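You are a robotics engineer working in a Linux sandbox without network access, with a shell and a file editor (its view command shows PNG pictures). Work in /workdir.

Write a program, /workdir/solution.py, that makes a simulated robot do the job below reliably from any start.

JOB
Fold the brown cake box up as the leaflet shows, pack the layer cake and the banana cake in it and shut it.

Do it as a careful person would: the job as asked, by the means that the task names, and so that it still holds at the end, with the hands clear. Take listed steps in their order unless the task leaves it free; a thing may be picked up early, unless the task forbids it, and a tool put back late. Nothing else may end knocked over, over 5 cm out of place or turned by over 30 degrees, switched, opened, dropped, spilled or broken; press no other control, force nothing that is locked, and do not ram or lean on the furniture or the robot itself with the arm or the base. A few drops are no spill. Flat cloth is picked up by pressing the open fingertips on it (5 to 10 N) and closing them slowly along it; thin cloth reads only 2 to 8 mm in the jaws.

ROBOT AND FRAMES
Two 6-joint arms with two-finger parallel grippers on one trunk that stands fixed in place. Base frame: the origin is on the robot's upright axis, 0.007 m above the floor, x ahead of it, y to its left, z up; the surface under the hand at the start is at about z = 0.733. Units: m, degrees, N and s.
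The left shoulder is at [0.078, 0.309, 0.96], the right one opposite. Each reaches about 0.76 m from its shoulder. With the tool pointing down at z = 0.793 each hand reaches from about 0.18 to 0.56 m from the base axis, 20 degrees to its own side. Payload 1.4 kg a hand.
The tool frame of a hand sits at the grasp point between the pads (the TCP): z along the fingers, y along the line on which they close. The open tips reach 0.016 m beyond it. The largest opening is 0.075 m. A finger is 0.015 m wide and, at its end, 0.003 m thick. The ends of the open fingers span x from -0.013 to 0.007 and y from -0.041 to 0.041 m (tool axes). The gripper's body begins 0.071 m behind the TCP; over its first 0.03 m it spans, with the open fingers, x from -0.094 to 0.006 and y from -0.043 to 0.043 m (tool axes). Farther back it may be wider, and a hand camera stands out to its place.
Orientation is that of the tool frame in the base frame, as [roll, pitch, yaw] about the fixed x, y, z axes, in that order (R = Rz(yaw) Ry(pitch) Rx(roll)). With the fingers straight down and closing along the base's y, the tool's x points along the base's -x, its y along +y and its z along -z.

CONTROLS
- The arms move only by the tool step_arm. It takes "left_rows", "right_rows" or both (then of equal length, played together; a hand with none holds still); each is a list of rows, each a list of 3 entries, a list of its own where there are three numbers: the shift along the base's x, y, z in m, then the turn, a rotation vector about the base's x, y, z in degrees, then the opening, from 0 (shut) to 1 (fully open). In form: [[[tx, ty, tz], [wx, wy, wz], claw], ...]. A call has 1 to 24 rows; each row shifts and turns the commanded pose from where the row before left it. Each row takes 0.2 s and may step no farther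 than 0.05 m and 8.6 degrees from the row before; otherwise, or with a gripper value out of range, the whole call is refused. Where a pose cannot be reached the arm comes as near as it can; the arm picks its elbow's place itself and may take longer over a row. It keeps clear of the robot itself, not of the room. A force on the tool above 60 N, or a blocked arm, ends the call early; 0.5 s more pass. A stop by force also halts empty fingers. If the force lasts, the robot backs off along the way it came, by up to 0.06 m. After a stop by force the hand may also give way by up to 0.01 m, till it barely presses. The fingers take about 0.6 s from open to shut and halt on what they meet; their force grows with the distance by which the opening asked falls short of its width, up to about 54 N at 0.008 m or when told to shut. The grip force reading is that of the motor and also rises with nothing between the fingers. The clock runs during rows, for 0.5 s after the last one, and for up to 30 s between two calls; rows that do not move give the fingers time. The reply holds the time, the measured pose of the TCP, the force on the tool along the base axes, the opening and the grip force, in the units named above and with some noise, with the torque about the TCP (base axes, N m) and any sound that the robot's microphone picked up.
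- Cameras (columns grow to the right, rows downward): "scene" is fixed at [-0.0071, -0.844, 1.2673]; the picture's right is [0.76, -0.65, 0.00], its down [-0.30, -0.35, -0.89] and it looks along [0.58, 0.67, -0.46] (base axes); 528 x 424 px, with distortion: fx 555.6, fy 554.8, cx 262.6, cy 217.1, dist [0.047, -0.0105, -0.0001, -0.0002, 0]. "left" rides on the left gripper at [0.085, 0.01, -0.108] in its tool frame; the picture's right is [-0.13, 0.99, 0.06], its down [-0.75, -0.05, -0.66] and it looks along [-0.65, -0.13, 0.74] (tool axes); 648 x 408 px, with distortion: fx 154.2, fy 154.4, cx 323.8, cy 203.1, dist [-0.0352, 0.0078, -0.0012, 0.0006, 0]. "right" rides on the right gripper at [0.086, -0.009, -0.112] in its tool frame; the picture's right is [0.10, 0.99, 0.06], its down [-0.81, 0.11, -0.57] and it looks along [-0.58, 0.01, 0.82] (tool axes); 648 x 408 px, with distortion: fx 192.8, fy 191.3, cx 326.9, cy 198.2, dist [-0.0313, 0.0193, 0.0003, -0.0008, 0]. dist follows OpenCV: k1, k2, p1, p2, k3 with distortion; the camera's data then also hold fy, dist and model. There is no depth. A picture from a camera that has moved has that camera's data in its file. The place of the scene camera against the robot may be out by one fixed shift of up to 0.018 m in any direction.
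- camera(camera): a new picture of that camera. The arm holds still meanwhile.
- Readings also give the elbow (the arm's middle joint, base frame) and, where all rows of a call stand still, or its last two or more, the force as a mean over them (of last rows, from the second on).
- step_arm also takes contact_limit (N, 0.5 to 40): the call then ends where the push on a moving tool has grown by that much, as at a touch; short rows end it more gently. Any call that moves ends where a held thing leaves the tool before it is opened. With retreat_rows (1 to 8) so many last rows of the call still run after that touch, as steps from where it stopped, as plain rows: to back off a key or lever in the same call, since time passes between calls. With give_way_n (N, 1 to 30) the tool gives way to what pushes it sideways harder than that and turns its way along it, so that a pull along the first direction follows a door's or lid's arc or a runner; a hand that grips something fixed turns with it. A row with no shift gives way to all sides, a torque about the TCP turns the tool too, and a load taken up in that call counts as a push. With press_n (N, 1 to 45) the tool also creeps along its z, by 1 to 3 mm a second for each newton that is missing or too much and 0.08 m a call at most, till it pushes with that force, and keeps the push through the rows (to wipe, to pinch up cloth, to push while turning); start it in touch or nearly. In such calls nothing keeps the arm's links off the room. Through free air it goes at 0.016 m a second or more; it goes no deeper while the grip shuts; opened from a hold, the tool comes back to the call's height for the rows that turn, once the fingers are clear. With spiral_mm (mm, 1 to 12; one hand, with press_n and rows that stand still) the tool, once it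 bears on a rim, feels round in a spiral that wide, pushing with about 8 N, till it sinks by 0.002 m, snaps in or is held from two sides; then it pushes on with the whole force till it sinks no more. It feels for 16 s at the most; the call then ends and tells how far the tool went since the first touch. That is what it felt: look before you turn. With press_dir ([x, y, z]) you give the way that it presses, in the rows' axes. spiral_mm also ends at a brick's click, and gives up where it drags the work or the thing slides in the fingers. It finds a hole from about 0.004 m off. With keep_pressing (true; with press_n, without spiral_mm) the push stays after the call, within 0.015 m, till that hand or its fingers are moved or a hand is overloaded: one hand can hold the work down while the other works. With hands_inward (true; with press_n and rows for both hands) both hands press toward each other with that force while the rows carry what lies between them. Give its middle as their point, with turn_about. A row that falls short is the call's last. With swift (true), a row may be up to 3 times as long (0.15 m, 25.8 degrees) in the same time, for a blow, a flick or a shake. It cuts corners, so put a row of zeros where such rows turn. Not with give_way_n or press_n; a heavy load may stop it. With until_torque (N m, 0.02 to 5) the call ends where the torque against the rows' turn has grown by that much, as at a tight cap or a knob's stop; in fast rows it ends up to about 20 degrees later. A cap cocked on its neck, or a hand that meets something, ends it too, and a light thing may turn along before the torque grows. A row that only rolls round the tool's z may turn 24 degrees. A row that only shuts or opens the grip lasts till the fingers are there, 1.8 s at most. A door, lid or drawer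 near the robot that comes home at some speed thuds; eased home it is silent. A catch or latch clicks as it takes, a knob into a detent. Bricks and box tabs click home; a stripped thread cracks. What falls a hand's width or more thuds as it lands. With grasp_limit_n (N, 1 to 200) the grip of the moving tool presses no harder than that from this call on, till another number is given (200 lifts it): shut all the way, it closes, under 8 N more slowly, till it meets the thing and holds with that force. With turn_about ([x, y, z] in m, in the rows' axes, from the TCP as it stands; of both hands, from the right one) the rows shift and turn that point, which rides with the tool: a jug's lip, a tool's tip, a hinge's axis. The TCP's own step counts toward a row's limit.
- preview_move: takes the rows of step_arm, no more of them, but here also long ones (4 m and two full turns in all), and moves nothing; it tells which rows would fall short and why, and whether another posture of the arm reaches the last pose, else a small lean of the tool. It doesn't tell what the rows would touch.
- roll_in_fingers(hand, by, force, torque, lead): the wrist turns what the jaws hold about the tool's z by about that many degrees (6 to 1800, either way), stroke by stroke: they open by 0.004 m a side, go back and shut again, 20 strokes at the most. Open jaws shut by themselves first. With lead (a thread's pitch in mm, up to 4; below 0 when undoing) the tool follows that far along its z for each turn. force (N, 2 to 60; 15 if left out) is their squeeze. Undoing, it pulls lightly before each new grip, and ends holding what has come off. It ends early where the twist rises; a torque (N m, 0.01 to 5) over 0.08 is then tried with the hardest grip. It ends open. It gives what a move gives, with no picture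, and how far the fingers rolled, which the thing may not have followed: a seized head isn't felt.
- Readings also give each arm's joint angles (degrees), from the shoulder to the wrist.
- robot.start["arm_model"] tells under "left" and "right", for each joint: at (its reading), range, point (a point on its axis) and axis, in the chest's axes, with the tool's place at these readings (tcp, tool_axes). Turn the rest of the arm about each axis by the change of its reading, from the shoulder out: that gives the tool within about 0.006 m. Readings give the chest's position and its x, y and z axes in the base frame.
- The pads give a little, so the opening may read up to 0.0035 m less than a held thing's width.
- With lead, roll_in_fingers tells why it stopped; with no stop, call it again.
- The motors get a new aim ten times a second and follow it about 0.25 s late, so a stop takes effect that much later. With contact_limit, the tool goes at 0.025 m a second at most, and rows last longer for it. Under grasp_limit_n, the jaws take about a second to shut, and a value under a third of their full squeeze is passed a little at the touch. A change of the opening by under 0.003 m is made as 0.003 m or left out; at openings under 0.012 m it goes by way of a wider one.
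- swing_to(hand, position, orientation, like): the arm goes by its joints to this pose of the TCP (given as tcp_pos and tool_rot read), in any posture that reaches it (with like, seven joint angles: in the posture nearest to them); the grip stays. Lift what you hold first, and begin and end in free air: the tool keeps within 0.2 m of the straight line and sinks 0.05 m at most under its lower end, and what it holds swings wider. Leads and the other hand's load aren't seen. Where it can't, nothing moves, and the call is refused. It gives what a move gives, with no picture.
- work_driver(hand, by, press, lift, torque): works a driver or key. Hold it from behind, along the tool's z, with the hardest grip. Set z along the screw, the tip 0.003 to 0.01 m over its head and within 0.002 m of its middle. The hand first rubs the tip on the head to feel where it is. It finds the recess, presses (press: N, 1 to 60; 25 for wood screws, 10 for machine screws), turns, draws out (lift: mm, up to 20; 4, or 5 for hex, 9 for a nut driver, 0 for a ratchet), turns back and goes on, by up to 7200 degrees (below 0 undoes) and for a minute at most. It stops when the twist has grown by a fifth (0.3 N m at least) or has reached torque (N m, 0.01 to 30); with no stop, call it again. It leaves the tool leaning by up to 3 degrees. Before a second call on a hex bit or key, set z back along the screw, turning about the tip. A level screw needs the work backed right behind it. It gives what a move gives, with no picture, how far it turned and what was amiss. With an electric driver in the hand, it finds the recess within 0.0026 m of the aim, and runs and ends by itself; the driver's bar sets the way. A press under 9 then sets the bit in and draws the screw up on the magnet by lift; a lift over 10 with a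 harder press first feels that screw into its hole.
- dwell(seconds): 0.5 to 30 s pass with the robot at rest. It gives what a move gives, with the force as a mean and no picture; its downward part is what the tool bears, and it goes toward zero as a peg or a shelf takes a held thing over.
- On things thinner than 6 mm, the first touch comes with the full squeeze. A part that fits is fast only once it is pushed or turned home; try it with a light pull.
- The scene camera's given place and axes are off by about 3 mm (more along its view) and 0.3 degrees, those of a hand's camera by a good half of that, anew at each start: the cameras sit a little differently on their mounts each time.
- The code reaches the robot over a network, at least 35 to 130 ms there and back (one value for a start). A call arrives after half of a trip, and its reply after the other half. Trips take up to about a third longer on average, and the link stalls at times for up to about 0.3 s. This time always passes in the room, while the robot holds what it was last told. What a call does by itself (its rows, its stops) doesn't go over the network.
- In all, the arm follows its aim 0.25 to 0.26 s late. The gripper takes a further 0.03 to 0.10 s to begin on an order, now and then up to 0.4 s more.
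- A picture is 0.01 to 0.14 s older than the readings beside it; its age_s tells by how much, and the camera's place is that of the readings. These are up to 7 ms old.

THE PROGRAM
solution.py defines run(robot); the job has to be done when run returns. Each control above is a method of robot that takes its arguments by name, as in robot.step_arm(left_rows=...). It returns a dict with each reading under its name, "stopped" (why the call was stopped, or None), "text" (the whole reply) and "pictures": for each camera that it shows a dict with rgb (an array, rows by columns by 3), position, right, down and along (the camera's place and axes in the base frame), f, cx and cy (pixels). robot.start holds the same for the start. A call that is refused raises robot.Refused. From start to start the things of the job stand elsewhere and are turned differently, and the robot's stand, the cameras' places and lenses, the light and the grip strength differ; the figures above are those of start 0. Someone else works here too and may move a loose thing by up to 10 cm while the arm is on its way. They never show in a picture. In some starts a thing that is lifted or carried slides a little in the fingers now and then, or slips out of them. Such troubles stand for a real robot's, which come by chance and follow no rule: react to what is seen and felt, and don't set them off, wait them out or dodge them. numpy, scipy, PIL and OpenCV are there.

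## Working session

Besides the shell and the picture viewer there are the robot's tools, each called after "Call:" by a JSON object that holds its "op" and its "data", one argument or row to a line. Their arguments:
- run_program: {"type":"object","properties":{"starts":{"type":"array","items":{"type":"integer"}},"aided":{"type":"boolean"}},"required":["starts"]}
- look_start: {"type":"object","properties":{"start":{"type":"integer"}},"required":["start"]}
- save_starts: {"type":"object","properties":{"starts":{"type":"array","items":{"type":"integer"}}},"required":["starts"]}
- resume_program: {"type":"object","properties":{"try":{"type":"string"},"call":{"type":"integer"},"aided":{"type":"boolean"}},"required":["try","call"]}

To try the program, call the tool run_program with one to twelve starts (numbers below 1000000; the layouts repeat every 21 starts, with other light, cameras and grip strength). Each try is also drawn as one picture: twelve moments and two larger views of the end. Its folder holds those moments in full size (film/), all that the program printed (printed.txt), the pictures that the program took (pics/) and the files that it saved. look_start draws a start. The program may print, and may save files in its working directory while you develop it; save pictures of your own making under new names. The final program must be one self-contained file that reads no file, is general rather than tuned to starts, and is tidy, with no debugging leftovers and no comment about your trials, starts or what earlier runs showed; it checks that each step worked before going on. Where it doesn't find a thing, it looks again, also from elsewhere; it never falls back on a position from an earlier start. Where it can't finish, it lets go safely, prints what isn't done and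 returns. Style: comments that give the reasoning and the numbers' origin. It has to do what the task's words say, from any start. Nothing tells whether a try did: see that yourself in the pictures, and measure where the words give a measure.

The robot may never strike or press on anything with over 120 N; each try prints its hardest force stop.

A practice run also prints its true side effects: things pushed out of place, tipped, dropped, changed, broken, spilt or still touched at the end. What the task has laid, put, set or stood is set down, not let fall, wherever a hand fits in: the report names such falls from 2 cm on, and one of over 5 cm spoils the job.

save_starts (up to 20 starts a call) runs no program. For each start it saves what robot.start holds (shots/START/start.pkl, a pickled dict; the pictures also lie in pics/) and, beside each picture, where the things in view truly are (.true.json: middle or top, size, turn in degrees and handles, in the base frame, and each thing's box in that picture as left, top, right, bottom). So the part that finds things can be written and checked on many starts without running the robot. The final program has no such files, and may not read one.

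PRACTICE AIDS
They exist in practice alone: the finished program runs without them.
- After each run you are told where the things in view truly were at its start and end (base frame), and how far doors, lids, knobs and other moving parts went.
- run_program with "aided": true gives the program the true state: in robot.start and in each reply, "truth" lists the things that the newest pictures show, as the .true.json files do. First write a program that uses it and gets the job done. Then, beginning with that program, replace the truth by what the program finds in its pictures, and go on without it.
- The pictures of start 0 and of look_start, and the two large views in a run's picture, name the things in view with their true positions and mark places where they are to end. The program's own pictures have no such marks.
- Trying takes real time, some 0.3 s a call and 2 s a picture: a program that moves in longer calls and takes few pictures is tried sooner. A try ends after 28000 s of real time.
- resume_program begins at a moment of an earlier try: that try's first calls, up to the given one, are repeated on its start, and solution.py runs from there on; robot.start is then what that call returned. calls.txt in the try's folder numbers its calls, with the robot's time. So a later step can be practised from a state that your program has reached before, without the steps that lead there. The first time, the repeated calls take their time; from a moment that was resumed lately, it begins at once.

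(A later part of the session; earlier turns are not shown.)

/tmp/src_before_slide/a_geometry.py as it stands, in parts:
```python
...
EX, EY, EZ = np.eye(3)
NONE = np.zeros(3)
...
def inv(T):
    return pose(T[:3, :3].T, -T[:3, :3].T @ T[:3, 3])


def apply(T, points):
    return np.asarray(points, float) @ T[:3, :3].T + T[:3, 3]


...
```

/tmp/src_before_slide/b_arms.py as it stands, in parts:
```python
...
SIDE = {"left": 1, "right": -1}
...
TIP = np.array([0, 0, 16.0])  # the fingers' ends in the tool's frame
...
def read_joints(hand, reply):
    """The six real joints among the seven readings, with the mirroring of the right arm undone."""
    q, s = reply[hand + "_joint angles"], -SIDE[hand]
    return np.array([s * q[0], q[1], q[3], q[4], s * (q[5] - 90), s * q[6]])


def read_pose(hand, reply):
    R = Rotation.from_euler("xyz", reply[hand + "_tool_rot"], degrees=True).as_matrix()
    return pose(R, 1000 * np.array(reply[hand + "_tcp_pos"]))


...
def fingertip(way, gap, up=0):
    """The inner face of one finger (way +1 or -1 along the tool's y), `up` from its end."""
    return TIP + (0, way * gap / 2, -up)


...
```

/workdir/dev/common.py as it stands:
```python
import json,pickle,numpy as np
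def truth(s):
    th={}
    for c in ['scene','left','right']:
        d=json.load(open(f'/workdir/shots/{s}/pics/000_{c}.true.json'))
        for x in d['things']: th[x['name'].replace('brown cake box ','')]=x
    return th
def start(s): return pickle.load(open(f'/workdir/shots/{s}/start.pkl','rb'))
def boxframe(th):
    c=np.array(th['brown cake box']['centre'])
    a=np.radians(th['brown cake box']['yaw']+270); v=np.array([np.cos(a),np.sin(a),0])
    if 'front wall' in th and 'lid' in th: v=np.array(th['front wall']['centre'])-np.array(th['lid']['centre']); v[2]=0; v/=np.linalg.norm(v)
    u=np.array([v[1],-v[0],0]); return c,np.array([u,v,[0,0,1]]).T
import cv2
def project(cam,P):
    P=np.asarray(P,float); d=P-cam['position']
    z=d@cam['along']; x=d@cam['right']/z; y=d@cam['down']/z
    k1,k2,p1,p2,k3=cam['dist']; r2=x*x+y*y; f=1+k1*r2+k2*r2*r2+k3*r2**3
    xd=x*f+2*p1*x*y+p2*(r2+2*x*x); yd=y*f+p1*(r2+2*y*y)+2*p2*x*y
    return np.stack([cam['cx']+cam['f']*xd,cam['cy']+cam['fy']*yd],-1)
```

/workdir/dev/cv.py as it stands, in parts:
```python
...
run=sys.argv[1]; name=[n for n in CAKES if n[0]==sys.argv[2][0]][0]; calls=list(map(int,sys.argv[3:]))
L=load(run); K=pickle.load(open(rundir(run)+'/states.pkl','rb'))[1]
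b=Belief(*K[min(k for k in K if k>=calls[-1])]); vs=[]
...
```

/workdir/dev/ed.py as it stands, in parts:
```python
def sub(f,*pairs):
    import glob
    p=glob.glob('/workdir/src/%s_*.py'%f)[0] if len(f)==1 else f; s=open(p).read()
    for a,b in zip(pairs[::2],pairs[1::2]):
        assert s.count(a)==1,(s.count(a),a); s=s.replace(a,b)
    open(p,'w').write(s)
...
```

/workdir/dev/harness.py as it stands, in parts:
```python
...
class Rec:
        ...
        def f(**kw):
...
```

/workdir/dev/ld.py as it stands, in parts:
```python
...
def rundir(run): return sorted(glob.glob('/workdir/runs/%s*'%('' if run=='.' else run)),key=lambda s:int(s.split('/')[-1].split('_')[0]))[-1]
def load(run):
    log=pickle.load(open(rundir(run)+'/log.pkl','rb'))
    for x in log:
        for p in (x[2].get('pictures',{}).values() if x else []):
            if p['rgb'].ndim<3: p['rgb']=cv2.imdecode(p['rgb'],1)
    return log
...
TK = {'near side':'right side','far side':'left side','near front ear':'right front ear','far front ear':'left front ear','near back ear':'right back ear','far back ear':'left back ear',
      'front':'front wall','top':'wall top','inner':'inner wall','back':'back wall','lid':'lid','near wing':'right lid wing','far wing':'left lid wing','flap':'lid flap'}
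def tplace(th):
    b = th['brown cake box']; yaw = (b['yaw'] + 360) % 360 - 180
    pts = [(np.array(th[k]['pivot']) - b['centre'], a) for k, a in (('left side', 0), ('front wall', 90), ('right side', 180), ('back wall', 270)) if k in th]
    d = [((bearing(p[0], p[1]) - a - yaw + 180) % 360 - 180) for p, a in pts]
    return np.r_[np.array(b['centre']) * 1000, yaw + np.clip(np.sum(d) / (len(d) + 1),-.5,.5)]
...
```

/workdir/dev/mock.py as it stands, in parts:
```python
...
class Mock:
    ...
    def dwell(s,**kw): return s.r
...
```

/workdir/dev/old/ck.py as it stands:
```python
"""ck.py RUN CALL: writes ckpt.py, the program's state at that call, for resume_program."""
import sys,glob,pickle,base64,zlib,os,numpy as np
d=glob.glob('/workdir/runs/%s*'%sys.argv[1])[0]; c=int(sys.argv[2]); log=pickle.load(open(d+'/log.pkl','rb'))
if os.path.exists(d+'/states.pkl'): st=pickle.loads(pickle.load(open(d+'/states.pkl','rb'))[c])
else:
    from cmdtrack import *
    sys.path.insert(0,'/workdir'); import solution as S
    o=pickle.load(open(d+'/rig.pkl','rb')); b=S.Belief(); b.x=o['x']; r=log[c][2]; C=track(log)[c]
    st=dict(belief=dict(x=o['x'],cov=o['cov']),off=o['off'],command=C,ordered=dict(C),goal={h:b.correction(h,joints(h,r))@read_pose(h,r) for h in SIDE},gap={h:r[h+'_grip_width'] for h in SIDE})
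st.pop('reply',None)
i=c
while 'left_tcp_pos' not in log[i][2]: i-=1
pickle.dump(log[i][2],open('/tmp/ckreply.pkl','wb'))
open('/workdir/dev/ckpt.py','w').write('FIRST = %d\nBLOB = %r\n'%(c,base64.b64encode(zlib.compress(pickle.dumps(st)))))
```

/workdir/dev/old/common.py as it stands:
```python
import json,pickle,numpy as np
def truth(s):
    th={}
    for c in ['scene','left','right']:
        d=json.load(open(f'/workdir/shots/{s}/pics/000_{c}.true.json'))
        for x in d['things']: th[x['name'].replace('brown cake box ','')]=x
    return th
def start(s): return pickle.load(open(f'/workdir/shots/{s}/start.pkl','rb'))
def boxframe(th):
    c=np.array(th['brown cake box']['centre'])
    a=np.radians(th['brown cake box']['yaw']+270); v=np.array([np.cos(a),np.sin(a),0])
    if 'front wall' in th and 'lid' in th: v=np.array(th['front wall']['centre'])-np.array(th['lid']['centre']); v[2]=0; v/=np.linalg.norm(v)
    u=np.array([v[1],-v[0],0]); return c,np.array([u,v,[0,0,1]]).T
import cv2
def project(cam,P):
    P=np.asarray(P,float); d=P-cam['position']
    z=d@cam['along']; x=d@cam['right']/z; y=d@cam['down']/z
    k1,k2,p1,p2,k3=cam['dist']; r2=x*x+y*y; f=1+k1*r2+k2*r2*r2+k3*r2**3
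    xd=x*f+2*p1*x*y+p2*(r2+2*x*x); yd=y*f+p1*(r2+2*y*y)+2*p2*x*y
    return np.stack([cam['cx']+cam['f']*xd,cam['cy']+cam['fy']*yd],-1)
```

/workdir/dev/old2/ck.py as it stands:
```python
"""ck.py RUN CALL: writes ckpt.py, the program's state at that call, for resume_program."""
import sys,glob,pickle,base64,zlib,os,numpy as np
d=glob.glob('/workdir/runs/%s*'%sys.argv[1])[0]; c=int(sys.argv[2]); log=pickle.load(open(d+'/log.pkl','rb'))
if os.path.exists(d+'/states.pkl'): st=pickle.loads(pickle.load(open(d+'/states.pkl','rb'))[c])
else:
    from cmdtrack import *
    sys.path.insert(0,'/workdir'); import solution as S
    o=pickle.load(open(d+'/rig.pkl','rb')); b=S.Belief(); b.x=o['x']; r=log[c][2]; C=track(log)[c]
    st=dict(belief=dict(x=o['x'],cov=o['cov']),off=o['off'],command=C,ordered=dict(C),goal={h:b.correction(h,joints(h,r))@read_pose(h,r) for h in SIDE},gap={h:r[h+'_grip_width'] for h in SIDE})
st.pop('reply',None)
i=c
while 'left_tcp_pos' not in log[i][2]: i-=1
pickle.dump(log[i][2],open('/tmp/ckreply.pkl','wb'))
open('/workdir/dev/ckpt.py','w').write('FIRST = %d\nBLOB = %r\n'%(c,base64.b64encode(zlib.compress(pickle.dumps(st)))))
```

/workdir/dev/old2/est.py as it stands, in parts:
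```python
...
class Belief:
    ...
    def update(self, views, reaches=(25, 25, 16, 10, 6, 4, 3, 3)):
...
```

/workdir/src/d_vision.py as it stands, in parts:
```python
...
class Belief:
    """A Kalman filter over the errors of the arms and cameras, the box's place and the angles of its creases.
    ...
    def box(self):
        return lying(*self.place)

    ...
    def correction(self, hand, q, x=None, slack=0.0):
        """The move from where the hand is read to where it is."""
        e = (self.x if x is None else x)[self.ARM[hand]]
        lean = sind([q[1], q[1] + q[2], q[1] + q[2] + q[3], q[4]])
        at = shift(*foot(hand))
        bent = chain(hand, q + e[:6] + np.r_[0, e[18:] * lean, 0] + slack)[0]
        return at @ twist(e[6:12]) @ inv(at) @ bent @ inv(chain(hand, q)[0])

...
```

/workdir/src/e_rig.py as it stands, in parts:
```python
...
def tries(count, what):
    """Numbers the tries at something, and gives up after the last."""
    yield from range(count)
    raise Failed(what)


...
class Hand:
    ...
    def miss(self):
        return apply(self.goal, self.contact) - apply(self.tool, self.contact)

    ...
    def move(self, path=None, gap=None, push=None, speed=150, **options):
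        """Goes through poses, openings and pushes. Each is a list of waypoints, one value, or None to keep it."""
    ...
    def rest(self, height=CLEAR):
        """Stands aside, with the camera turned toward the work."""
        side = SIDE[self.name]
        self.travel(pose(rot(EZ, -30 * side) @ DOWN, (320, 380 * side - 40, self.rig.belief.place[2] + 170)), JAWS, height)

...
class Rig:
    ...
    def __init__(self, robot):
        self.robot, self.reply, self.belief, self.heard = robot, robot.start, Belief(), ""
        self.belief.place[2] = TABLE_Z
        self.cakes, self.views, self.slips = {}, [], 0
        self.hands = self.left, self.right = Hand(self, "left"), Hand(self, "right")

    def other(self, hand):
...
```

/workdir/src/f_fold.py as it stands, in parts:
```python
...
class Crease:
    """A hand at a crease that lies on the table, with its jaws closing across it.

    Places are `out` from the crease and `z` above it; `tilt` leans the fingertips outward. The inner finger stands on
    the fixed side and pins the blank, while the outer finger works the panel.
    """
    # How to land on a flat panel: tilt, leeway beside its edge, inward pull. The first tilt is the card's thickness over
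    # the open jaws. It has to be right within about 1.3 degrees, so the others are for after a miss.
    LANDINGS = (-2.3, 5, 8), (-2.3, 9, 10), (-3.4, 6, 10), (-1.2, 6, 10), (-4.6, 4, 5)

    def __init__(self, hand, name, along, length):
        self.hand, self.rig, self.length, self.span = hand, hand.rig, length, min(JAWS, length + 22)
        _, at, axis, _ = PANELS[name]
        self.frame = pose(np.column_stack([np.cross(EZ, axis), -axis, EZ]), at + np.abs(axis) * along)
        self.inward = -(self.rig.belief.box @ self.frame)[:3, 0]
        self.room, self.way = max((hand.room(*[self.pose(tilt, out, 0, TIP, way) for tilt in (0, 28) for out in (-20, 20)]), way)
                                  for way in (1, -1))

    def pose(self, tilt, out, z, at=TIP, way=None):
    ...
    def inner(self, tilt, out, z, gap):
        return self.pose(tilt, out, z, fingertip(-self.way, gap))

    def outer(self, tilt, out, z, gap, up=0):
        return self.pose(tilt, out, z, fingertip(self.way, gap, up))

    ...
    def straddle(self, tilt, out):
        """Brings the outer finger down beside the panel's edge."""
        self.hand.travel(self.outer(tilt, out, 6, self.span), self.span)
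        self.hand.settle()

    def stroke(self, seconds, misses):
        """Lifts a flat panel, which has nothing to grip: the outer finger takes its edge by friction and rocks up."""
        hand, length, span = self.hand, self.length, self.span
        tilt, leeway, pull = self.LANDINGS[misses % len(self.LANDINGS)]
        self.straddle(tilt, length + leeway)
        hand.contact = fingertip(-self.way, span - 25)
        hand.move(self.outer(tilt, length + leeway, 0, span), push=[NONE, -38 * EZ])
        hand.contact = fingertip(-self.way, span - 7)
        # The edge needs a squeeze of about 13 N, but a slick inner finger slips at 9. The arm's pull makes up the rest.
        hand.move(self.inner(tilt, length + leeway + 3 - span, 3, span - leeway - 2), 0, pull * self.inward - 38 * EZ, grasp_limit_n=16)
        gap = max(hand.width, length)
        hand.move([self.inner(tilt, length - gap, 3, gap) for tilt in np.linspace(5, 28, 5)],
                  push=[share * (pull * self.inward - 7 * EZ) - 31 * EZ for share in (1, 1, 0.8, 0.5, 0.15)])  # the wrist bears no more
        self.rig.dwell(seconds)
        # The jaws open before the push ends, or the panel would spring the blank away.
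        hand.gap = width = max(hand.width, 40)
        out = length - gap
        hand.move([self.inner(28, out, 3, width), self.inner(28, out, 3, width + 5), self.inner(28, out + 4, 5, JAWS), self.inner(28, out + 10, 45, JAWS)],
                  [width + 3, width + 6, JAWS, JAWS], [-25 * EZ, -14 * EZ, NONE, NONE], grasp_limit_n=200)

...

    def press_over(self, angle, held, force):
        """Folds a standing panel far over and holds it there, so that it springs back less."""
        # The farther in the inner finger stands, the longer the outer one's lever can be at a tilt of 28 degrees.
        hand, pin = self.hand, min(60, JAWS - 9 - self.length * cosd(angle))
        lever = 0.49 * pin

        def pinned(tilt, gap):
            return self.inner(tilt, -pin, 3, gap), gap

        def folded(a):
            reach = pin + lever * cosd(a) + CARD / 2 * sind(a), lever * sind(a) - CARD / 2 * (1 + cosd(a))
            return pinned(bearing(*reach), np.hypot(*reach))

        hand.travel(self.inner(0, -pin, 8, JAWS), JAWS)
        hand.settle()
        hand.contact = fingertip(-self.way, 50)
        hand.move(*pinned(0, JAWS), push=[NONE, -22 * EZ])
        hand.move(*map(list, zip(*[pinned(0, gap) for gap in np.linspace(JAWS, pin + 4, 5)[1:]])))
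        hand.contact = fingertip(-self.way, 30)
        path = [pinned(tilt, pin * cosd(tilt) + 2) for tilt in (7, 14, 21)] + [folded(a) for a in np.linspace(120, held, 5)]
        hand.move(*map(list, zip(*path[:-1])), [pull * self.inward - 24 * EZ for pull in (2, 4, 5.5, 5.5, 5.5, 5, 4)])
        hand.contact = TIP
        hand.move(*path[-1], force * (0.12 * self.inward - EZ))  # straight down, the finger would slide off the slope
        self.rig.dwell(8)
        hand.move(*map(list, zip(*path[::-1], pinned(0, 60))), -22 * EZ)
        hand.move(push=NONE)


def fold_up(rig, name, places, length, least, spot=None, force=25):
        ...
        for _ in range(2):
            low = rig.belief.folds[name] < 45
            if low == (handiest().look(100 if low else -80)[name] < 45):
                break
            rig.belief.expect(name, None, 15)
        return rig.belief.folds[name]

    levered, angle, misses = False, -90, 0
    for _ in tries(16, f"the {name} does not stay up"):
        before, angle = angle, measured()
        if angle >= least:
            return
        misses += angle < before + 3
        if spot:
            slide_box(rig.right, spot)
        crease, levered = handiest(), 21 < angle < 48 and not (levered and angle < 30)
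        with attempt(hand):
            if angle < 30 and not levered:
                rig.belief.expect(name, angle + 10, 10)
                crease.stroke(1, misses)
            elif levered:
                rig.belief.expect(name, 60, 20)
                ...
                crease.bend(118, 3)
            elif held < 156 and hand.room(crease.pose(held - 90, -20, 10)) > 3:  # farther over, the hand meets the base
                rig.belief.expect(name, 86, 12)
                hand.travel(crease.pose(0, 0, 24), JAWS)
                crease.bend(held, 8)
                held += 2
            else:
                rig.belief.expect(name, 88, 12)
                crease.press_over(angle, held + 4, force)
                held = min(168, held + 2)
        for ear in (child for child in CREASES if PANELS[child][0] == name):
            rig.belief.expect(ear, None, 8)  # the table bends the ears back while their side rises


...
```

```bash
cd /workdir/dev && grep -n "" ../runs/090_start45/calls.txt | sed -n '195,212p' | cut -c1-100; ./py tr.py 090_start45 right 195 240 'near side'; ./py tr.py 084_start45 right 150 200 'near side' | tail -32
```

```text
195:195 253.8 s camera
196:196 253.9 s camera
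197:197 255.2 s step_arm
198:198 256.5 s step_arm
199:199 257.3 s step_arm
200:200 261.3 s step_arm
201:201 262.6 s step_arm
202:202 264.6 s step_arm
203:203 266.2 s dwell
204:204 270.0 s step_arm
205:205 271.1 s step_arm
206:206 273.1 s step_arm
207:207 273.1 s camera
208:208 273.2 s camera
209:209 274.6 s step_arm
210:210 275.8 s step_arm
211:211 276.6 s step_arm
212:212 280.7 s step_arm
197 3 g75 w75 0N -81,-56,75 -157,-57,75 F 5,1,0 | 0.0  
198 3 g75 w75 0N -73,-54,11 -148,-54,8 F -1,0,-1 | 0.0  
199 1 g75 w75 0N -76,-55,8 -151,-55,5 F 1,0,0 | 0.0  
200 17 g75 w75 0N -77,-51,2 -152,-52,0 F 0,-1,-34 | 0.0  
201 4 g0 w65 10N -84,-53,0 -149,-53,-1 F 9,0,-34 | 0.1 d-2,-2,0,0 
202 7 g0 w60 14N -88,-54,5 -147,-54,13 F 3,0,-26 | 10.1 d100,23,0,-3 
203 dw w60 14N -86,-54,6 -146,-54,13 F 2,1,-26 | 10.1 d100,23,0,-3 
204 16 g75 w75 0N -96,-58,41 -161,-57,77 F 2,0,1 | 0.0 d4,3,0,0 
205 2 g75 w75 0N -91,-57,73 -158,-57,108 F -2,0,1 | 0.0 d4,3,0,0 
206 6 g75 w75 0N -151,-103,108 -227,-103,106 F -5,-1,-1 | 0.0 d4,3,0,0 
209 3 g75 w75 0N -86,-59,76 -161,-59,74 F 3,0,-1 | 0.0 d4,3,0,0 
210 3 g75 w75 0N -81,-57,9 -156,-57,6 F 1,0,-2 | 0.0 d4,3,0,0 
211 1 g75 w75 0N -79,-57,10 -155,-57,6 F -1,-1,0 | 0.0 d4,3,0,0 
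212 17 g75 w75 0N -90,-55,-1 -165,-56,-1 F 4,0,-33 | 0.0 d4,3,0,0 
213 4 g0 w59 2N -87,-56,0 -147,-57,-1 F 7,-1,-29 | 0.0 d3,-1,0,-1 
214 7 g0 w54 12N -93,-58,6 -147,-58,11 F 3,1,-26 | 7.8 d111,25,0,-3 
215 dw w54 12N -92,-56,7 -145,-56,12 F 2,0,-26 | 7.8 d111,25,0,-3 
216 16 g75 w75 0N -93,-56,43 -160,-56,77 F -4,-1,2 | 0.1 d5,3,0,0 
217 2 g75 w75 0N -96,-56,74 -162,-57,109 F -1,-1,2 | 0.1 d5,3,0,0 
218 6 g75 w75 0N -147,-104,108 -222,-103,106 F -6,1,1 | 0.1 d5,3,0,0 
221 3 g75 w75 0N -83,-60,76 -159,-60,73 F 5,2,0 | 0.1 d5,3,0,0 
222 3 g75 w75 0N -76,-58,12 -151,-58,6 F 0,0,-2 | 0.1 d5,3,0,0 
223 1 g75 w75 0N -81,-58,8 -156,-58,5 F 2,1,-1 | 0.1 d5,3,0,0 
224 1 g75 w75 0N -78,-57,9 -153,-57,6 F 2,1,-1 | 0.1 d5,3,0,0 
225 17 g75 w75 0N -78,-56,3 -153,-56,-1 F -4,-1,-29 | 0.1 d5,4,0,0 
226 4 g0 w60 15N -84,-58,1 -145,-58,-1 F 6,0,-29 | 0.1  
227 8 g0 w54 16N -88,-58,8 -142,-58,13 F 0,0,-25 | 8.2 d113,28,0,-4 
228 dw w54 15N -90,-58,7 -144,-58,13 F 2,0,-24 | 8.2 d113,28,0,-4 
229 16 g75 w75 0N -92,-59,43 -159,-59,77 F -4,0,1 | 0.0 d8,8,0,-1 
230 2 g75 w75 0N -104,-62,74 -170,-62,112 F 7,2,1 | 0.0 d8,8,0,-1 
231 6 g75 w75 0N -152,-106,109 -227,-106,107 F -5,0,-1 | 0.0 d8,8,0,-1 
234 3 g75 w75 0N -86,-58,75 -161,-58,76 F 6,1,-1 | 0.0 d8,8,0,-1 
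235 3 g75 w75 0N -75,-57,10 -151,-57,8 F -1,0,-2 | 0.0 d8,8,0,-1 
236 1 g75 w75 0N -86,-58,4 -161,-58,5 F 6,0,-2 | 0.0 d8,8,0,-1 
237 1 g75 w75 0N -76,-55,8 -151,-55,6 F 2,0,-3 | 0.0 d8,8,0,-1 
238 1 g75 w75 0N -73,-57,8 -148,-57,6 F -1,0,0 | 0.0 d8,8,0,-1 
239 17 g75 w75 0N -76,-54,4 -150,-55,2 F -2,0,-36 | 0.0 d8,8,0,0 
162 st w75 0N -245,-285,156 -225,-358,157 F -3,1,0 | 0.0  
163 st w75 0N -246,-285,156 -227,-358,157 F -1,1,0 | 0.0  
164 st w75 0N -246,-284,156 -227,-357,156 F -1,0,0 | 0.0  
165 st w75 0N -246,-286,156 -226,-358,157 F -2,1,-1 | 0.0  
166 st w75 0N -245,-285,156 -225,-357,156 F -2,0,0 | 0.0  
167 st w75 0N -246,-285,156 -226,-357,157 F -2,1,0 | 0.0  
168 st w75 0N -246,-285,156 -227,-357,156 F -1,1,1 | 0.0  
169 st w75 0N -245,-285,156 -225,-358,157 F -3,1,0 | 0.0  
170 st w75 0N -247,-285,156 -227,-357,156 F -1,1,0 | 0.0  
171 st w75 0N -246,-285,156 -227,-358,157 F -1,1,0 | 0.0  
172 st w75 0N -246,-286,156 -226,-359,157 F -2,2,0 | 0.0  
173 st w75 0N -246,-285,156 -226,-358,157 F -2,1,-1 | 0.0  
174 st w75 0N -245,-285,156 -225,-358,157 F -2,1,0 | 0.0  
175 st w75 0N -247,-285,156 -227,-357,157 F -1,0,-1 | 0.0  
176 st w75 0N -247,-285,156 -227,-357,156 F -1,1,0 | 0.0  
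177 st w75 0N -247,-285,156 -227,-357,157 F -1,1,0 | 0.0  
178 st w75 0N -246,-285,156 -227,-357,157 F -1,1,0 | 0.0  
180 st w75 0N -246,-285,156 -226,-358,157 F -2,1,0 | 0.0  
182 st w75 0N -247,-285,156 -227,-358,157 F -1,1,0 | 0.0  
183 st w75 0N -246,-285,156 -226,-358,157 F -1,1,-1 | 0.0  
185 st w75 0N -245,-286,156 -225,-359,157 F -2,2,-1 | 0.0  
186 21 g75 w75 0N -155,-99,107 -230,-99,107 F -1,-1,-1 | 0.0  
189 3 g75 w75 0N -82,-55,76 -157,-55,75 F 5,1,-1 | 0.0  
190 3 g75 w75 0N -73,-53,10 -148,-53,7 F 0,0,-2 | 0.0  
191 1 g75 w75 0N -70,-54,10 -145,-54,6 F -4,-1,2 | 0.0  
192 14 g75 w75 0N -75,-52,3 -150,-52,0 F -2,-1,-29 | 0.0  
193 1 g0 w66 15N -75,-50,3 -141,-51,0 F -4,-1,-27 | 0.1 d-3,-1,0,0 
194 5 g0 w63 12N -87,-54,10 -142,-54,42 F 3,0,-31 | 37.4  
195 dw w63 12N -84,-53,11 -140,-53,41 F 2,-1,-30 | 37.4  
196 16 g75 w74 0N -74,-53,42 -140,-53,75 F -4,0,1 | 15.2 d-9,-4,0,-1 
197 2 g75 w74 0N -74,-53,73 -139,-53,106 F -6,-1,1 | 15.2 d-9,-4,0,-1 
198 6 g75 w74 0N -139,-97,108 -212,-98,106 F -5,0,0 | 15.2 d-9,-4,0,-1 
```

```bash
cd /workdir/runs && sed 's/LEFT //g' 090_start63/notes.txt | cut -c1-3000; echo; tail -3 090_start64/notes.txt | sed 's/LEFT //g' | cut -c1-2000
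```

```text
[35] cal 100,98,98,98,84,50,98,97,98,98,100,96,98,98 off -3,-1,3,-1 box466,-208,734,12 lay714,145,750,0 ban474,204,750,0 #0 done
[391] CARRY:b:p25r0o0>600,305 <46 ban q90 0,3,-1> grip 45.0/45.3+0 4.8N carry_cake: ban601,304,750,0 DRAG:l:p24r25o-40s>614,147(-19,-97,30) <100 lay q72 13,2,1> UPSET( drag_cake@103) DRAG:l:p0r0o0>639,195(-60,-75,-90) <119 lay q57 20,23,-1> UPSET( drag_cake@119) DRAG:l:p0r0o0>638,197(-60,-75,-90) <136 lay q56 19,20,0> UPSET( drag_cake@136) DRAG:l:p0r0o0>638,197(-60,-75,-90) <153 lay q77 9,5,-2> {155 left hand out of reach, : row 1 (row 1: joint 4 at its end ; short by 0.01 m and 1.0 degrees)} UPSET( grip_gently@194) DRAG:l:p0r0o0>638,193(-60,-75,-90) <211 lay q71 10,6,0> {216 left hand out of reach, : row 1 (row 1: the arm can't take that pose from this posture; short by 0.009 m and 1.0 degrees)} UPSET( grip_gently@252) DRAG:l:p0r0o0>639,195(-60,-75,-90) {268 left hand out of reach, : row 1 (row 1: joint 4 at its end ; short by 0.012 m and 0.0 degrees)} <269 lay q93 4,2,0> LIMIT(take_cake/lower J3 146) LIMIT(drag_cake/take_cake J3 147) LIMIT(take_cake/grip_gently J3 144) UPSET( grip_gently@307) DRAG:l:p0r0o0>639,197(-60,-75,-90) <324 lay q53 19,19,0> UPSET( drag_cake@324) DRAG:l:p0r0o0>639,196(-60,-75,-90) <340 lay q55 22,31,-2> UPSET( drag_cake@340) LIMIT(overlook/travel J6 10) DRAG:l:p0r0o0>640,198(-60,-75,-90) <357 lay q50 19,20,0> UPSET( drag_cake@357) DRAG:l:p0r0o0>638,195(-60,-75,-90) <373 lay q57 20,27,0> UPSET( drag_cake@373) LIMIT(overlook/travel J4 10) DRAG:l:p0r0o0>639,196(-60,-75,-90) LIMIT(take_cake/travel J4 4) LIMIT(take_cake/travel J3 146) <389 lay q52 19,26,0> UPSET( drag_cake@389) LIMIT(attempt/let_go J3 5) LIMIT(attempt/let_go J4 10) FAILED the cakes do not stay out of the way lay719,145,750,0
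[402] LIMIT(rest/travel J6 48) LIMIT(rest/travel J4 10) {397 left hand out of reach, : row 15 (row 15: joint 4 at its end ; short by 0.014 m and 6.0 degrees)} END  cpu 51

[883] CARRY:b:p25r0o0>456,33 <833 ban q95 4,2,0> grip 46.5/47.0+0 4.7N carry_cake: ban456,37,767,0 <883 85,74 0,0,0> <883 ban q78 5,-2,3>  #8 done
[963] <888 89,80 1,-7,0> hold_front:  push_lid: BA=90 LI=16 () stand_back_wall:  push_lid: LI=56 box453,26,749,-7 lay446,-9,767,0 ban452,57,767,0 () push_lid:  (BA=48 LI=31 FL=85 box491,71,749,-26 lay471,39,767,0 ban495,100,767,0) tuck_flap:  <961 28,61,26,96,92,95,92 3,-2,0> {963 right hand out of reach, : row 5 (row 5: the arm would meet the robot's body; short by 0.017 m and 0.0 degrees)} UPSET(the right hand fell short play@963) FAILED the right hand fell short 
[973] END  cpu 32
```

```bash
cd /workdir/dev && cat t_o2.py t_o1.py t_l1.py pic.py | head -70
```

```text
from ld import *
run,a,b=sys.argv[1:4]; L=load(run); last=None
for i in range(int(a),int(b)):
    n,k,r=L[i]
    if 'left_tcp_pos' not in r: continue
    t={x['name']:x for x in r.get('truth',[])}
    s=' '.join('%s %s y%d t%d'%(c[:3],np.int32(np.round(np.array(t[c]['centre'])*1000)),t[c]['yaw'],t[c]['tilt']) for c in CAKES if c in t)
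    p=np.int32(np.array(r['left_tcp_pos'])*1000)
    if last is None or abs(p-last).max()>2: print(i,len(k.get('left_rows',[])),p,'w%.1f %.1fN'%(r['left_grip_width']*1e3,r['left_grip_force']),s)
    last=p
from ld import *
run,h,a,b=sys.argv[1:5]; L=load(run)
for i in range(int(a),int(b)):
    n,k,r=L[i]
    if h+'_tcp_pos' not in r: continue
    rows=k.get(h+'_rows')
    print(i,n[:2],'%.1f'%r['time_s'],len(rows) if rows else 0,np.sum([x[0] for x in rows],0)*1000 if rows else '','->',np.array(r[h+'_tcp_pos'])*1000,'F',np.array(r[h+'_wrist_force']),'q',read_joints(h,r)[:4])
import sys,pickle
import numpy as np
for r in sys.argv[1:]:
    log=pickle.load(open('/workdir/runs/%s/log.pkl'%r,'rb'))
    o=[]
    for i in range(len(log)-26,len(log)):
        n,kw,out=log[i]
        t={x['name'].replace('brown cake box ',''):x for x in out.get('truth',[])}
        if 'lid' in t and 'back wall' in t:
            s='%.1f/%.1f/%s'%(t['back wall']['now'],t['lid']['now'],'%.0f'%t['lid flap']['now'] if 'lid flap' in t else '-')
            if not o or s!=o[-1].split(':')[1]: o.append('%d%s:%s'%(i,n[0],s))
    print(r,' '.join(o))
"""pic.py RUN name[:x0,y0,x1,y1] ... : montage of a run's pictures (hand pictures upright) to /tmp/a.png"""
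import sys,glob,cv2,numpy as np
d=sorted(glob.glob('/workdir/runs/%s*'%(sys.argv[1] if sys.argv[1]!='.' else '')),key=lambda s:int(s.split('/')[-1].split('_')[0]))[-1]
ims=[]
from ld import load; log=load(sys.argv[1])
for a in sys.argv[2:]:
    n,*c=a.split(':')
    if n[0]=='f': f='film'; im=cv2.imread(glob.glob(d+'/film/%s_*.png'%n[1:])[0])
    else:
        i=int(n.rstrip('lrs')); want=n[-1] if n[-1] in 'lrs' else 'lrs'
        while not [k for k in log[i][2]['pictures'] if k[0] in want]: i+=1
        f=[k for k in log[i][2]['pictures'] if k[0] in want][0]; im=log[i][2]['pictures'][f]['rgb'][...,::-1]; n='%d %s'%(i,f)
    if 'left' in f or 'right' in f: im=im[::-1,::-1]
    if c: x0,y0,x1,y1=map(int,c[0].split(',')); im=im[y0:y1,x0:x1]
    s=min(600/im.shape[1],430/im.shape[0]); im=cv2.resize(im,None,fx=s,fy=s,interpolation=cv2.INTER_CUBIC)
    cv2.putText(im,n,(4,16),0,0.55,(0,255,255),2); ims.append(im)
H=max(i.shape[0] for i in ims); W=max(i.shape[1] for i in ims); nc=min(len(ims),2 if len(ims)<=4 else 3)
out=np.zeros((H*((len(ims)+nc-1)//nc),W*nc,3),np.uint8)
for k,i in enumerate(ims): out[k//nc*H:k//nc*H+i.shape[0],k%nc*W:k%nc*W+i.shape[1]]=i
cv2.imwrite('/tmp/a.png',out)
```

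```bash
cd /workdir/dev && cat > t_l2.py <<'E'
"""t_l2.py RUN [a b]: both hands and the box while the lid is shut"""
from ld import *
run=sys.argv[1]; L=load(run); S,K=pickle.load(open(rundir(run)+'/states.pkl','rb'))
first=min(k for k in S if pickle.loads(S[k])['step']==9); a,b=map(int,sys.argv[2:4]) if len(sys.argv)>2 else (first+12,first+70)
st=pickle.loads(S[first]); B=Belief(st['x'],st['cov']); th={}; f=lambda v:','.join('%d'%x for x in np.round(v)); ref=None
for i,x in enumerate(L[:b]):
    if not x: continue
    n,k,r=x; th.update({x['name'].replace('brown cake box ',''):x for x in r.get('truth',[])})
    if i>=first and ref is None: ref=tplace(th)
    if i<a or 'left_grip_width' not in r: continue
    o=[]
    for h in SIDE:
        if h+'_rows' in k or n=='dwell' or len(sys.argv)>4:
            T=inv(B.box)@B.correction(h,read_joints(h,r))@read_pose(h,r)
            o.append('%s%s %s F%s'%(h[0].upper(),'*'*(h+'_rows' in k),f(apply(T,TIP)),f(-np.array(r[h+'_wrist_force'])@B.box[:3,:3])))
    print(i,*o,'|',f([th[TK[x]]['now'] for x in ('back','lid','flap')]),'d'+f((tplace(th)-ref)[[0,1,3]]),'t%d'%th['brown cake box']['tilt'] if th['brown cake box']['tilt'] else '')
E
./py t_l2.py 090_start64 902 945 x
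```

```text
902 L -22,76,34 F0,-1,-6 R* -7,-227,128 F-2,3,0 | 40,4,66 d0,-2,0 
903 L -22,76,34 F0,-1,-6 R* -9,-159,173 F-6,4,1 | 62,7,66 d0,-2,0 
904 L -22,76,34 F0,0,-5 R* -7,-97,189 F-7,2,2 | 80,9,66 d0,-2,0 
905 L -22,76,34 F0,-2,-5 R* -10,-48,179 F-3,2,-1 | 90,16,66 d0,-2,0 
906 L -22,76,34 F1,-2,-6 R -10,-48,179 F1,1,-1 | 90,16,66 d0,-2,0 
907 L* -24,77,31 F-1,-1,-2 R -10,-48,179 F0,1,-1 | 90,16,66 d0,-2,0 
908 L* -31,80,53 F-5,3,1 R -10,-48,179 F1,1,0 | 90,16,66 d0,-2,0 
909 L* -21,109,43 F3,3,-4 R -10,-48,179 F0,1,0 | 87,11,66 d-9,19,-8 t1
910 L* -18,94,36 F7,-6,-7 R -10,-48,179 F1,2,-1 | 88,11,66 d-9,19,-8 
911 L -18,94,37 F1,-6,-6 R* -9,-33,148 F0,2,-2 | 90,18,66 d-9,19,-8 
912 L -18,94,37 F2,-6,-5 R* -7,-22,124 F4,2,-5 | 90,31,66 d-9,19,-8 
913 L -18,94,37 F2,-6,-6 R* -6,-13,110 F-4,0,-3 | 90,43,66 d-9,19,-8 
914 L -18,94,37 F2,-7,-5 R* -6,-9,95 F-5,-2,-2 | 90,56,66 d-9,19,-8 
915 L -18,94,37 F1,-7,-5 R -6,-8,95 F0,0,-3 | 90,56,66 d-9,19,-8 
916 L -18,93,37 F3,-6,-5 R* -10,-13,91 F-5,-1,1 | 90,57,66 d-9,19,-8 
917 L* -18,130,45 F1,3,2 R -11,-14,91 F-1,0,-2 | 84,53,66 d-10,40,-8 
918 L* -19,136,118 F0,1,1 R -11,-14,91 F-2,0,-2 | 84,53,66 d-10,40,-8 
919 L* -22,90,140 F12,-15,-2 R -13,-27,96 F2,8,-6 | 77,46,118 d-9,40,-9 
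920 L* 13,21,135 F10,-10,-1 R -21,-41,81 F3,7,-3 | 47,50,149 d27,63,-27 
921 L* 22,9,135 F5,-6,1 R -24,-35,80 F2,4,-4 | 59,31,156 d29,64,-27 
922 L* 12,25,140 F-8,4,-2 R -23,-34,80 F2,5,-5 | 61,29,148 d29,64,-27 
923 L* 13,29,124 F6,-4,-1 R -23,-33,81 F2,5,-4 | 61,30,153 d29,64,-27 
924 L 13,29,124 F-2,1,-1 R* 11,-117,39 F5,2,-4 | 48,31,85 d29,64,-27 
925 L 13,29,124 F-1,1,0 R* 11,-91,40 F7,1,-2 | 48,31,85 d29,64,-27 
926 L 13,29,124 F0,-1,0 R* 11,-91,40 F2,0,-1 | 48,31,85 d29,64,-27 
927 L* 6,25,114 F-11,6,-1 R 11,-91,40 F1,0,-1 | 48,31,85 d29,64,-27 
928 L 6,26,113 F-3,2,0 R* 11,-91,40 F2,0,0 | 48,31,85 d29,64,-27 
929 L* 9,27,113 F-2,1,0 R 11,-91,40 F2,0,-1 | 48,31,85 d29,64,-27 
930 L 9,27,113 F-3,1,0 R* 14,-91,40 F4,-1,-3 | 48,31,85 d29,64,-27 
931 L* 10,24,116 F-9,5,0 R 13,-90,40 F1,0,-1 | 48,31,85 d29,64,-27 
932 L 10,24,116 F-3,2,1 R* 12,-90,40 F-1,1,1 | 48,31,85 d29,64,-27 
933 L* 12,22,116 F-5,3,0 R 12,-91,39 F0,1,-1 | 48,31,85 d29,64,-27 
934 L 12,22,115 F-1,1,1 R* 12,-91,40 F-1,0,1 | 48,31,85 d29,64,-27 
935 L* 12,22,115 F4,-2,1 R 12,-91,40 F0,-1,0 | 48,31,85 d29,64,-27 
936 L 12,22,115 F-1,0,0 R* 11,-91,39 F-1,0,0 | 48,31,85 d29,64,-27 
937 L* 14,28,102 F-9,5,0 R 11,-91,39 F0,0,0 | 48,31,85 d29,64,-27 
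938 L 13,28,101 F-2,2,0 R* 11,-91,39 F-2,-1,1 | 48,31,85 d29,64,-27 
939 L* 13,34,88 F1,0,1 R 11,-91,39 F-1,0,1 | 48,31,85 d29,64,-27 
940 L 13,34,88 F-1,1,0 R* 11,-90,39 F1,-1,2 | 48,31,85 d29,64,-27 
941 L* 12,37,80 F-8,4,2 R 11,-90,39 F0,0,1 | 48,31,85 d29,64,-27 
942 L 12,38,79 F-1,1,1 R* 12,-90,41 F0,0,1 | 48,31,85 d29,64,-27 
943 L* 14,38,73 F6,-1,-1 R 12,-90,41 F-1,0,1 | 48,31,85 d29,64,-27 
944 L 13,38,73 F2,0,0 R* 12,-91,41 F-4,0,1 | 48,31,85 d29,64,-27 
```

```bash
cd /workdir/runs && for d in 090_start{54,60,61,62,65,66,68} 084_start*; do echo -n "$d: "; grep -o 'stand_back_wall:.*#9' $d/notes.txt | sed 's/LEFT //g; s/<[^>]*>//g; s/lay[0-9][^ )]*//g; s/ban[0-9][^ )]*//g; s/{[^}]*}//g; s/  */ /g' | cut -c17-200; echo; done | grep .
```

```text
090_start54:  push_lid: LI=67 () push_lid: (BA=88 LI=94 FL=86 box454,11,739,2 ) tuck_flap: #9
090_start60:  push_lid: LI=68 box452,-2,748,1 () push_lid: (LI=91 FL=89 box453,10,748,1 ) tuck_flap: #9
090_start61:  push_lid: LI=68 () push_lid: (LI=91 FL=89) tuck_flap: BA=88 #9
090_start62:  push_lid: LI=67 () push_lid: (LI=94 FL=86 box464,20,733,2 ) tuck_flap: #9
090_start65:  push_lid: LI=64 () push_lid: (fbe=92 LI=92 FL=88 box456,13,742,1 ) tuck_flap: #9
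090_start66:  push_lid: LI=67 () push_lid: (LI=91 FL=89) tuck_flap: #9
090_start68:  push_lid: LI=68 () push_lid: (LI=92 FL=88) tuck_flap: BA=88 #9
084_start42:  push_lid: LI=60 (BA=88 LI=93 FL=87) tuck_flap: #9
084_start44:  push_lid: LI=53 box459,6,742,-2 (BA=88 LI=94 FL=85 box466,13,742,-4 ) tuck_flap: #9
084_start45:  push_lid: fbe=90 LI=55 box459,4,744,-2 (fbe=86 BA=37 LI=20 fw=100 FL=54 box470,138,744,-3 ) tuck_flap: () hold_front: push_lid: fbe=89 BA=81 LI=36 () stand_back_wall: push_lid: BA=90 
084_start49:  push_lid: LI=61 (LI=94 FL=86 ) tuck_flap: #9
084_start50:  push_lid: fbe=90 LI=60 (LI=92 FL=88 box445,18,733,2 ) tuck_flap: #9
084_start51:  push_lid: LI=60 (LI=93 FL=87) tuck_flap: BA=88 #9
084_start52:  push_lid: LI=59 (LI=92 FL=88) tuck_flap: #9
084_start53: 
084_start54:  push_lid: LI=60 (LI=94 FL=86 box461,21,739,1 ) tuck_flap: BA=88 #9
084_start55:  push_lid: LI=60 (LI=92 FL=89) tuck_flap: #9
084_start58:  push_lid: LI=60 (LI=92 nw=89 FL=88) tuck_flap: #9
084_start59:  push_lid: FR=90 LI=62 box470,-9,735,-1 (LI=90 FL=90 box477,3,735,-4 ) tuck_flap: #9
```

```bash
cd /workdir/dev && for r in 084_start44 084_start45 090_start65 090_start66; do echo == $r; ./py t_l2.py $r | awk '/ L -.* R -/{n++} n>=1' | head -15 | grep -v '^[0-9]* R'; done
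```

```text
== 084_start44
932 L -26,73,30 F0,-1,-1 R -9,-45,184 F2,1,1 | 90,19,66 d0,-6,0 
933 L* -26,73,30 F2,-1,-1 | 90,15,66 d0,4,-1 
934 L* -26,74,64 F0,0,1 | 90,15,66 d0,4,-1 
935 L* -11,116,45 F3,1,-2 | 90,14,66 d0,8,-2 
936 L* -11,81,42 F0,-1,-3 | 90,14,66 d0,8,-2 
940 L* -12,136,47 F5,2,-2 | 90,50,66 d0,16,-2 
941 L* -12,136,127 F-1,0,2 | 90,50,66 d0,16,-2 
942 L* 2,46,142 F8,-4,2 | 90,56,67 d3,2,-7 
943 L* 7,26,138 F7,-4,2 | 90,56,67 d3,2,-8 
944 L* 5,32,140 F4,-3,1 | 90,56,67 d3,2,-8 
945 L* 5,35,141 F-6,4,-1 | 90,56,67 d3,2,-8 
946 L* 8,37,121 F-1,2,0 | 90,58,70 d3,2,-8 
== 084_start45
899 L -24,69,31 F1,-1,-2 R -10,-49,182 F1,2,0 | 90,19,66 d0,-6,0 
900 L* -25,70,29 F0,-1,-1 | 90,15,66 d1,3,-1 
901 L* -24,71,63 F-3,2,2 | 90,15,66 d1,3,-1 
902 L* -12,111,43 F1,1,-2 | 90,15,66 d1,3,0 
903 L* -10,76,41 F1,-1,-2 | 90,15,66 d1,5,-1 
907 L* -10,131,47 F1,2,2 | 84,43,65 d0,43,-1 
908 L* -9,131,126 F-4,0,3 | 84,43,65 d0,43,-1 
909 L* 5,34,140 F10,-7,3 | 45,22,54 d12,138,-2 
910 L* 9,32,116 F1,0,0 | 45,22,54 d12,138,-2 
== 090_start65
906 L -28,75,31 F-1,-1,0 R -12,-44,181 F2,1,0 | 90,18,66 d0,-1,0 
907 L* -28,74,31 F-1,0,1 | 90,18,66 d0,-1,0 
908 L* -28,74,66 F1,-1,2 | 90,18,66 d0,-1,0 
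909 L* -14,114,48 F2,0,-1 | 90,18,66 d0,-1,0 
910 L* -12,79,47 F0,-2,-2 | 90,18,66 d0,-1,0 
915 L -12,79,47 F-1,-1,0 R -12,-9,92 F0,2,-3 | 90,64,66 d0,-1,0 
917 L* -14,132,48 F4,1,0 | 90,64,66 d0,-1,0 
918 L* -13,133,131 F-5,0,2 | 90,64,66 d0,-1,0 
919 L* 4,33,145 F9,-6,2 | 90,64,66 d0,-1,0 
920 L* 0,38,134 F-5,3,0 | 90,64,66 d0,-1,0 
== 090_start66
928 L -29,77,32 F1,-1,0 R -10,-41,184 F2,1,0 | 90,18,66 d0,-1,0 
929 L* -28,76,31 F3,-3,-1 | 90,18,66 d0,-1,0 
930 L* -25,77,65 F-4,2,2 | 90,18,66 d0,-1,0 
931 L* -14,117,45 F3,0,0 | 90,18,66 d0,-1,0 
932 L* -10,84,46 F0,-2,-1 | 90,19,66 d0,-1,0 
937 L -10,84,46 F0,-1,-1 R -12,-6,90 F0,0,-2 | 90,67,66 d0,-1,0 
939 L* -13,137,47 F-1,2,3 | 90,67,66 d0,-1,0 
940 L* -13,137,127 F-1,0,2 | 90,67,66 d0,-1,0 
941 L* 3,38,144 F-5,2,0 | 90,67,66 d0,-1,0 
942 L* 8,38,119 F-7,4,-2 | 90,67,66 d0,-1,0 
```

```bash
cd /workdir/dev && cat ed.py ck.py && cat > /tmp/e.py <<'E'
import sys; sys.path.insert(0,'/workdir/dev')
from ed import *
sub('f','''    # How to land on a flat panel: tilt, leeway beside its edge, inward pull. The first tilt is the card's thickness over
    # the open jaws. It has to be right within about 1.3 degrees, so the others are for after a miss.
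    LANDINGS = (-2.3, 5, 8), (-2.3, 9, 10), (-3.4, 6, 10), (-1.2, 6, 10), (-4.6, 4, 5)
''','''    # How to land on a flat panel: tilt, leeway beside its edge, inward pull. The first tilt is the card's thickness over
    # the open jaws, and has to be right within about 1.3 degrees. The edge needs a squeeze of about 13 N, but a slick
    # inner finger slips at 9; a pull makes up the rest. It drags the blank on a slick table, so it waits for misses.
    LANDINGS = (-2.3, 4, 0), (-3.4, 5, 0), (-2.3, 7, 4), (-4.6, 4, 5), (-2.3, 9, 10), (-1.2, 6, 7)
''','''        self.straddle(tilt, length + leeway)
        hand.contact = fingertip(-self.way, span - 25)
        hand.move(self.outer(tilt, length + leeway, 0, span), push=[NONE, -38 * EZ])
        hand.contact = fingertip(-self.way, span - 7)
        # The edge needs a squeeze of about 13 N, but a slick inner finger slips at 9. The arm's pull makes up the rest.
        hand.move(self.inner(tilt, length + leeway + 3 - span, 3, span - leeway - 2), 0, pull * self.inward - 38 * EZ, grasp_limit_n=16)
        gap = max(hand.width, length)
        hand.move([self.inner(tilt, length - gap, 3, gap) for tilt in np.linspace(5, 28, 5)],
                  push=[share * (pull * self.inward - 7 * EZ) - 31 * EZ for share in (1, 1, 0.8, 0.5, 0.15)])  # the wrist bears no more
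        self.rig.dwell(seconds)
''','''        pull = min(pull, self.rig.traction)
        extra = pull * (self.inward - 0.6 * EZ)
        self.straddle(tilt, length + leeway)
        hand.contact = fingertip(-self.way, span - 25)
        hand.move(self.outer(tilt, length + leeway, 0, span), push=[NONE, (extra[2] - 32) * EZ])
        hand.contact = fingertip(-self.way, span - 7)
        hand.move(self.inner(tilt, length + leeway + 3 - span, 3, span - leeway - 2), 0, extra - 32 * EZ, grasp_limit_n=16)
        gap = max(hand.width, length)
        hand.move([self.inner(tilt, length - gap, 3, gap) for tilt in np.linspace(5, 28, 5)],
                  push=[share * extra - 32 * EZ for share in (1, 1, 0.8, 0.5, 0.1)])  # the leaning wrist bears no more
        if pull and hand.miss @ self.inward < -25:
            self.rig.traction = pull / 2
        self.rig.dwell(seconds)
''','def press_over(self, angle, held, force):','def press_over(self, angle, held, force, misses):',
'''        lever = 0.49 * pin
''','''        lever, pull = 0.49 * pin, min(2.75 * misses, 0.55 * self.rig.traction)
''','[pull * self.inward - 24 * EZ for pull in (2, 4, 5.5, 5.5, 5.5, 5, 4)])','[share * pull * (self.inward - 0.4 * EZ) - 22 * EZ for share in (0.4, 0.7, 1, 1, 1, 0.9, 0.7)])',
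'tries(16, f"the {name} does not stay up")','tries(20, f"the {name} does not stay up")',
'''        misses += angle < before + 3
''','''        misses = 0 if before < 45 < angle else misses + (angle < before + 3)  # a standing panel starts afresh
''','crease.press_over(angle, held + 4, force)','crease.press_over(angle, held + 4, force, misses)')
sub('e','''        self.cakes, self.views, self.slips = {}, [], 0
''','''        self.cakes, self.views, self.slips = {}, [], 0
        self.traction = 10  # the pull that the pinned blank is trusted to bear without sliding
''')
E
python3 /tmp/e.py; cat mock.py | head -60
```

```text
def sub(f,*pairs):
    import glob
    p=glob.glob('/workdir/src/%s_*.py'%f)[0] if len(f)==1 else f; s=open(p).read()
    for a,b in zip(pairs[::2],pairs[1::2]):
        assert s.count(a)==1,(s.count(a),a); s=s.replace(a,b)
    open(p,'w').write(s)
def span(f,a,b,new):
    import glob
    p=glob.glob('/workdir/src/%s_*.py'%f)[0]; s=open(p).read(); assert s.count(a)==1,a; i=s.index(a); j=s.index(b,i+1) if b else len(s)
    open(p,'w').write(s[:i]+new+s[j:])
"""ck.py LAST RUN:CALL ...: writes ckpt.py with the program's last saved states up to these calls."""
import sys,glob,pickle,base64,zlib
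o={}
for a in sys.argv[2:]:
    run,c=a.split(':'); d=sorted(glob.glob('/workdir/runs/%s*'%run))[0]; S=pickle.load(open(d+'/states.pkl','rb'))[0]; c=max(k for k in S if k<=int(c)); print(d,c,'step',pickle.loads(S[c])['step'])
    o[pickle.load(open(d+'/log.pkl','rb'))[c][2]['time_s']]=c,base64.b64encode(zlib.compress(S[c]))
open('/workdir/dev/ckpt.py','w').write('LAST = %s\nBLOB = %r\n'%(sys.argv[1],o))
"""Kinematics-only stand-in for the robot and its vision, to catch unreachable poses and typos before a real try."""
import sys,os; sys.path.insert(0,'/workdir'); sys.path.insert(0,'/workdir/dev')
from common import *
import solution as S
n=int(sys.argv[1]); th=truth(n)
JAW={}
class Mock:
    class Refused(Exception): pass
    def __init__(s):
        s.start=start(n); s.T={h:S.read_pose(h,s.start) for h in S.SIDE}; s.r=dict(s.start,text='time_s',heard='click',stopped=None,pictures={}); s.lim=200
    def step_arm(s,**kw):
        r=dict(s.r); s.lim=kw.get('grasp_limit_n',s.lim)
        for h in S.SIDE:
            for t,w,g in kw.get(h+'_rows',[]):
                assert np.linalg.norm(t)<=.05 and np.linalg.norm(w)<=8.6
                s.T[h]=S.pose(S.rot(w,np.linalg.norm(w))@s.T[h][:3,:3],s.T[h][:3,3]+1000*np.array(t)); cake=any(f.name in('carry_cake','drag_cake') for f in S.traceback.extract_stack()); g=JAW.setdefault(g,g-.8/75*(abs(r[h+'_grip_width']-g*.075-.0022)<1e-5)); r[h+'_grip_width']=max(g*0.075,.044 if cake else .002); r[h+'_grip_force']=8*(r[h+'_grip_width']>g*.075)
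            q=S.solve(h,s.T[h])-getattr(S.RIG,h).lead; k=-S.SIDE[h]; M=S.chain(h,q-getattr(S.RIG,h).give(q,getattr(S.RIG,h).push))[0]
            r[h+'_joint angles']=[k*q[0],q[1],0,q[2],q[3],90+k*q[4],k*q[5]]; r[h+'_tcp_pos']=M[:3,3]/1000
            r[h+'_tool_rot']=S.Rotation.from_matrix(M[:3,:3]).as_euler('xyz',degrees=True)
        s.r=r; return r
    def dwell(s,**kw): return s.r
    def camera(s,camera): return {'pictures':{},'text':'','stopped':None}
c,R=boxframe(th)
def blank(v): b=S.Belief(); b.place[:]=*c*1000,S.bearing(*R[:2,0]); return b
S.find_blank=blank; S.Rig.view=lambda s,n:s.robot.camera(camera=n)
def fitted(b,v,r=0):
    b=S.Belief(b.x,b.cov); f=b.x[54:]; f[f==88]=95; f[[6,10]]=np.minimum(f[[6,10]],87)
    for i in range(54,68): b.doubt(i,.1)
    return b,[1]*len(v)
S.Belief.fitted=fitted
S.find_cake=lambda b,v,k:(S.RIG.cakes.get(k) or S.Cake(k,*np.array(th[k]['centre'][:2])*1000,b.place[2]-1.5,th[k]['yaw'],th[k]['size'][0]/.00124),1)
S.fit_cake=lambda b,v,c,*a:(S.RIG.cakes[c.name],1)
S.bare_table=lambda *a:S.GRID[...,1]<330
S.Belief.camera=lambda b,v:S.RIG.left.tool@S.shift(85,0,-108)
S.after_track=lambda *a:0
S.MOCK=True; os.chdir('/tmp'); S.run(Mock()); import re
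t=' '.join(S.NOTES); print(n,len(S.REC.log),sum(x[0]=='camera' for x in S.REC.log),*re.findall(r'(?:CARRY|DRAG)\S+',t)[:-2],*dict.fromkeys(re.findall(r'LIMIT\(.*?\)|UPSET\(.*?\)|cpu \d+',t)),*re.findall(r'<\d+ (\w+ )q100 (\d+,-?\d+)',t) if len(sys.argv)>2 else '')
```

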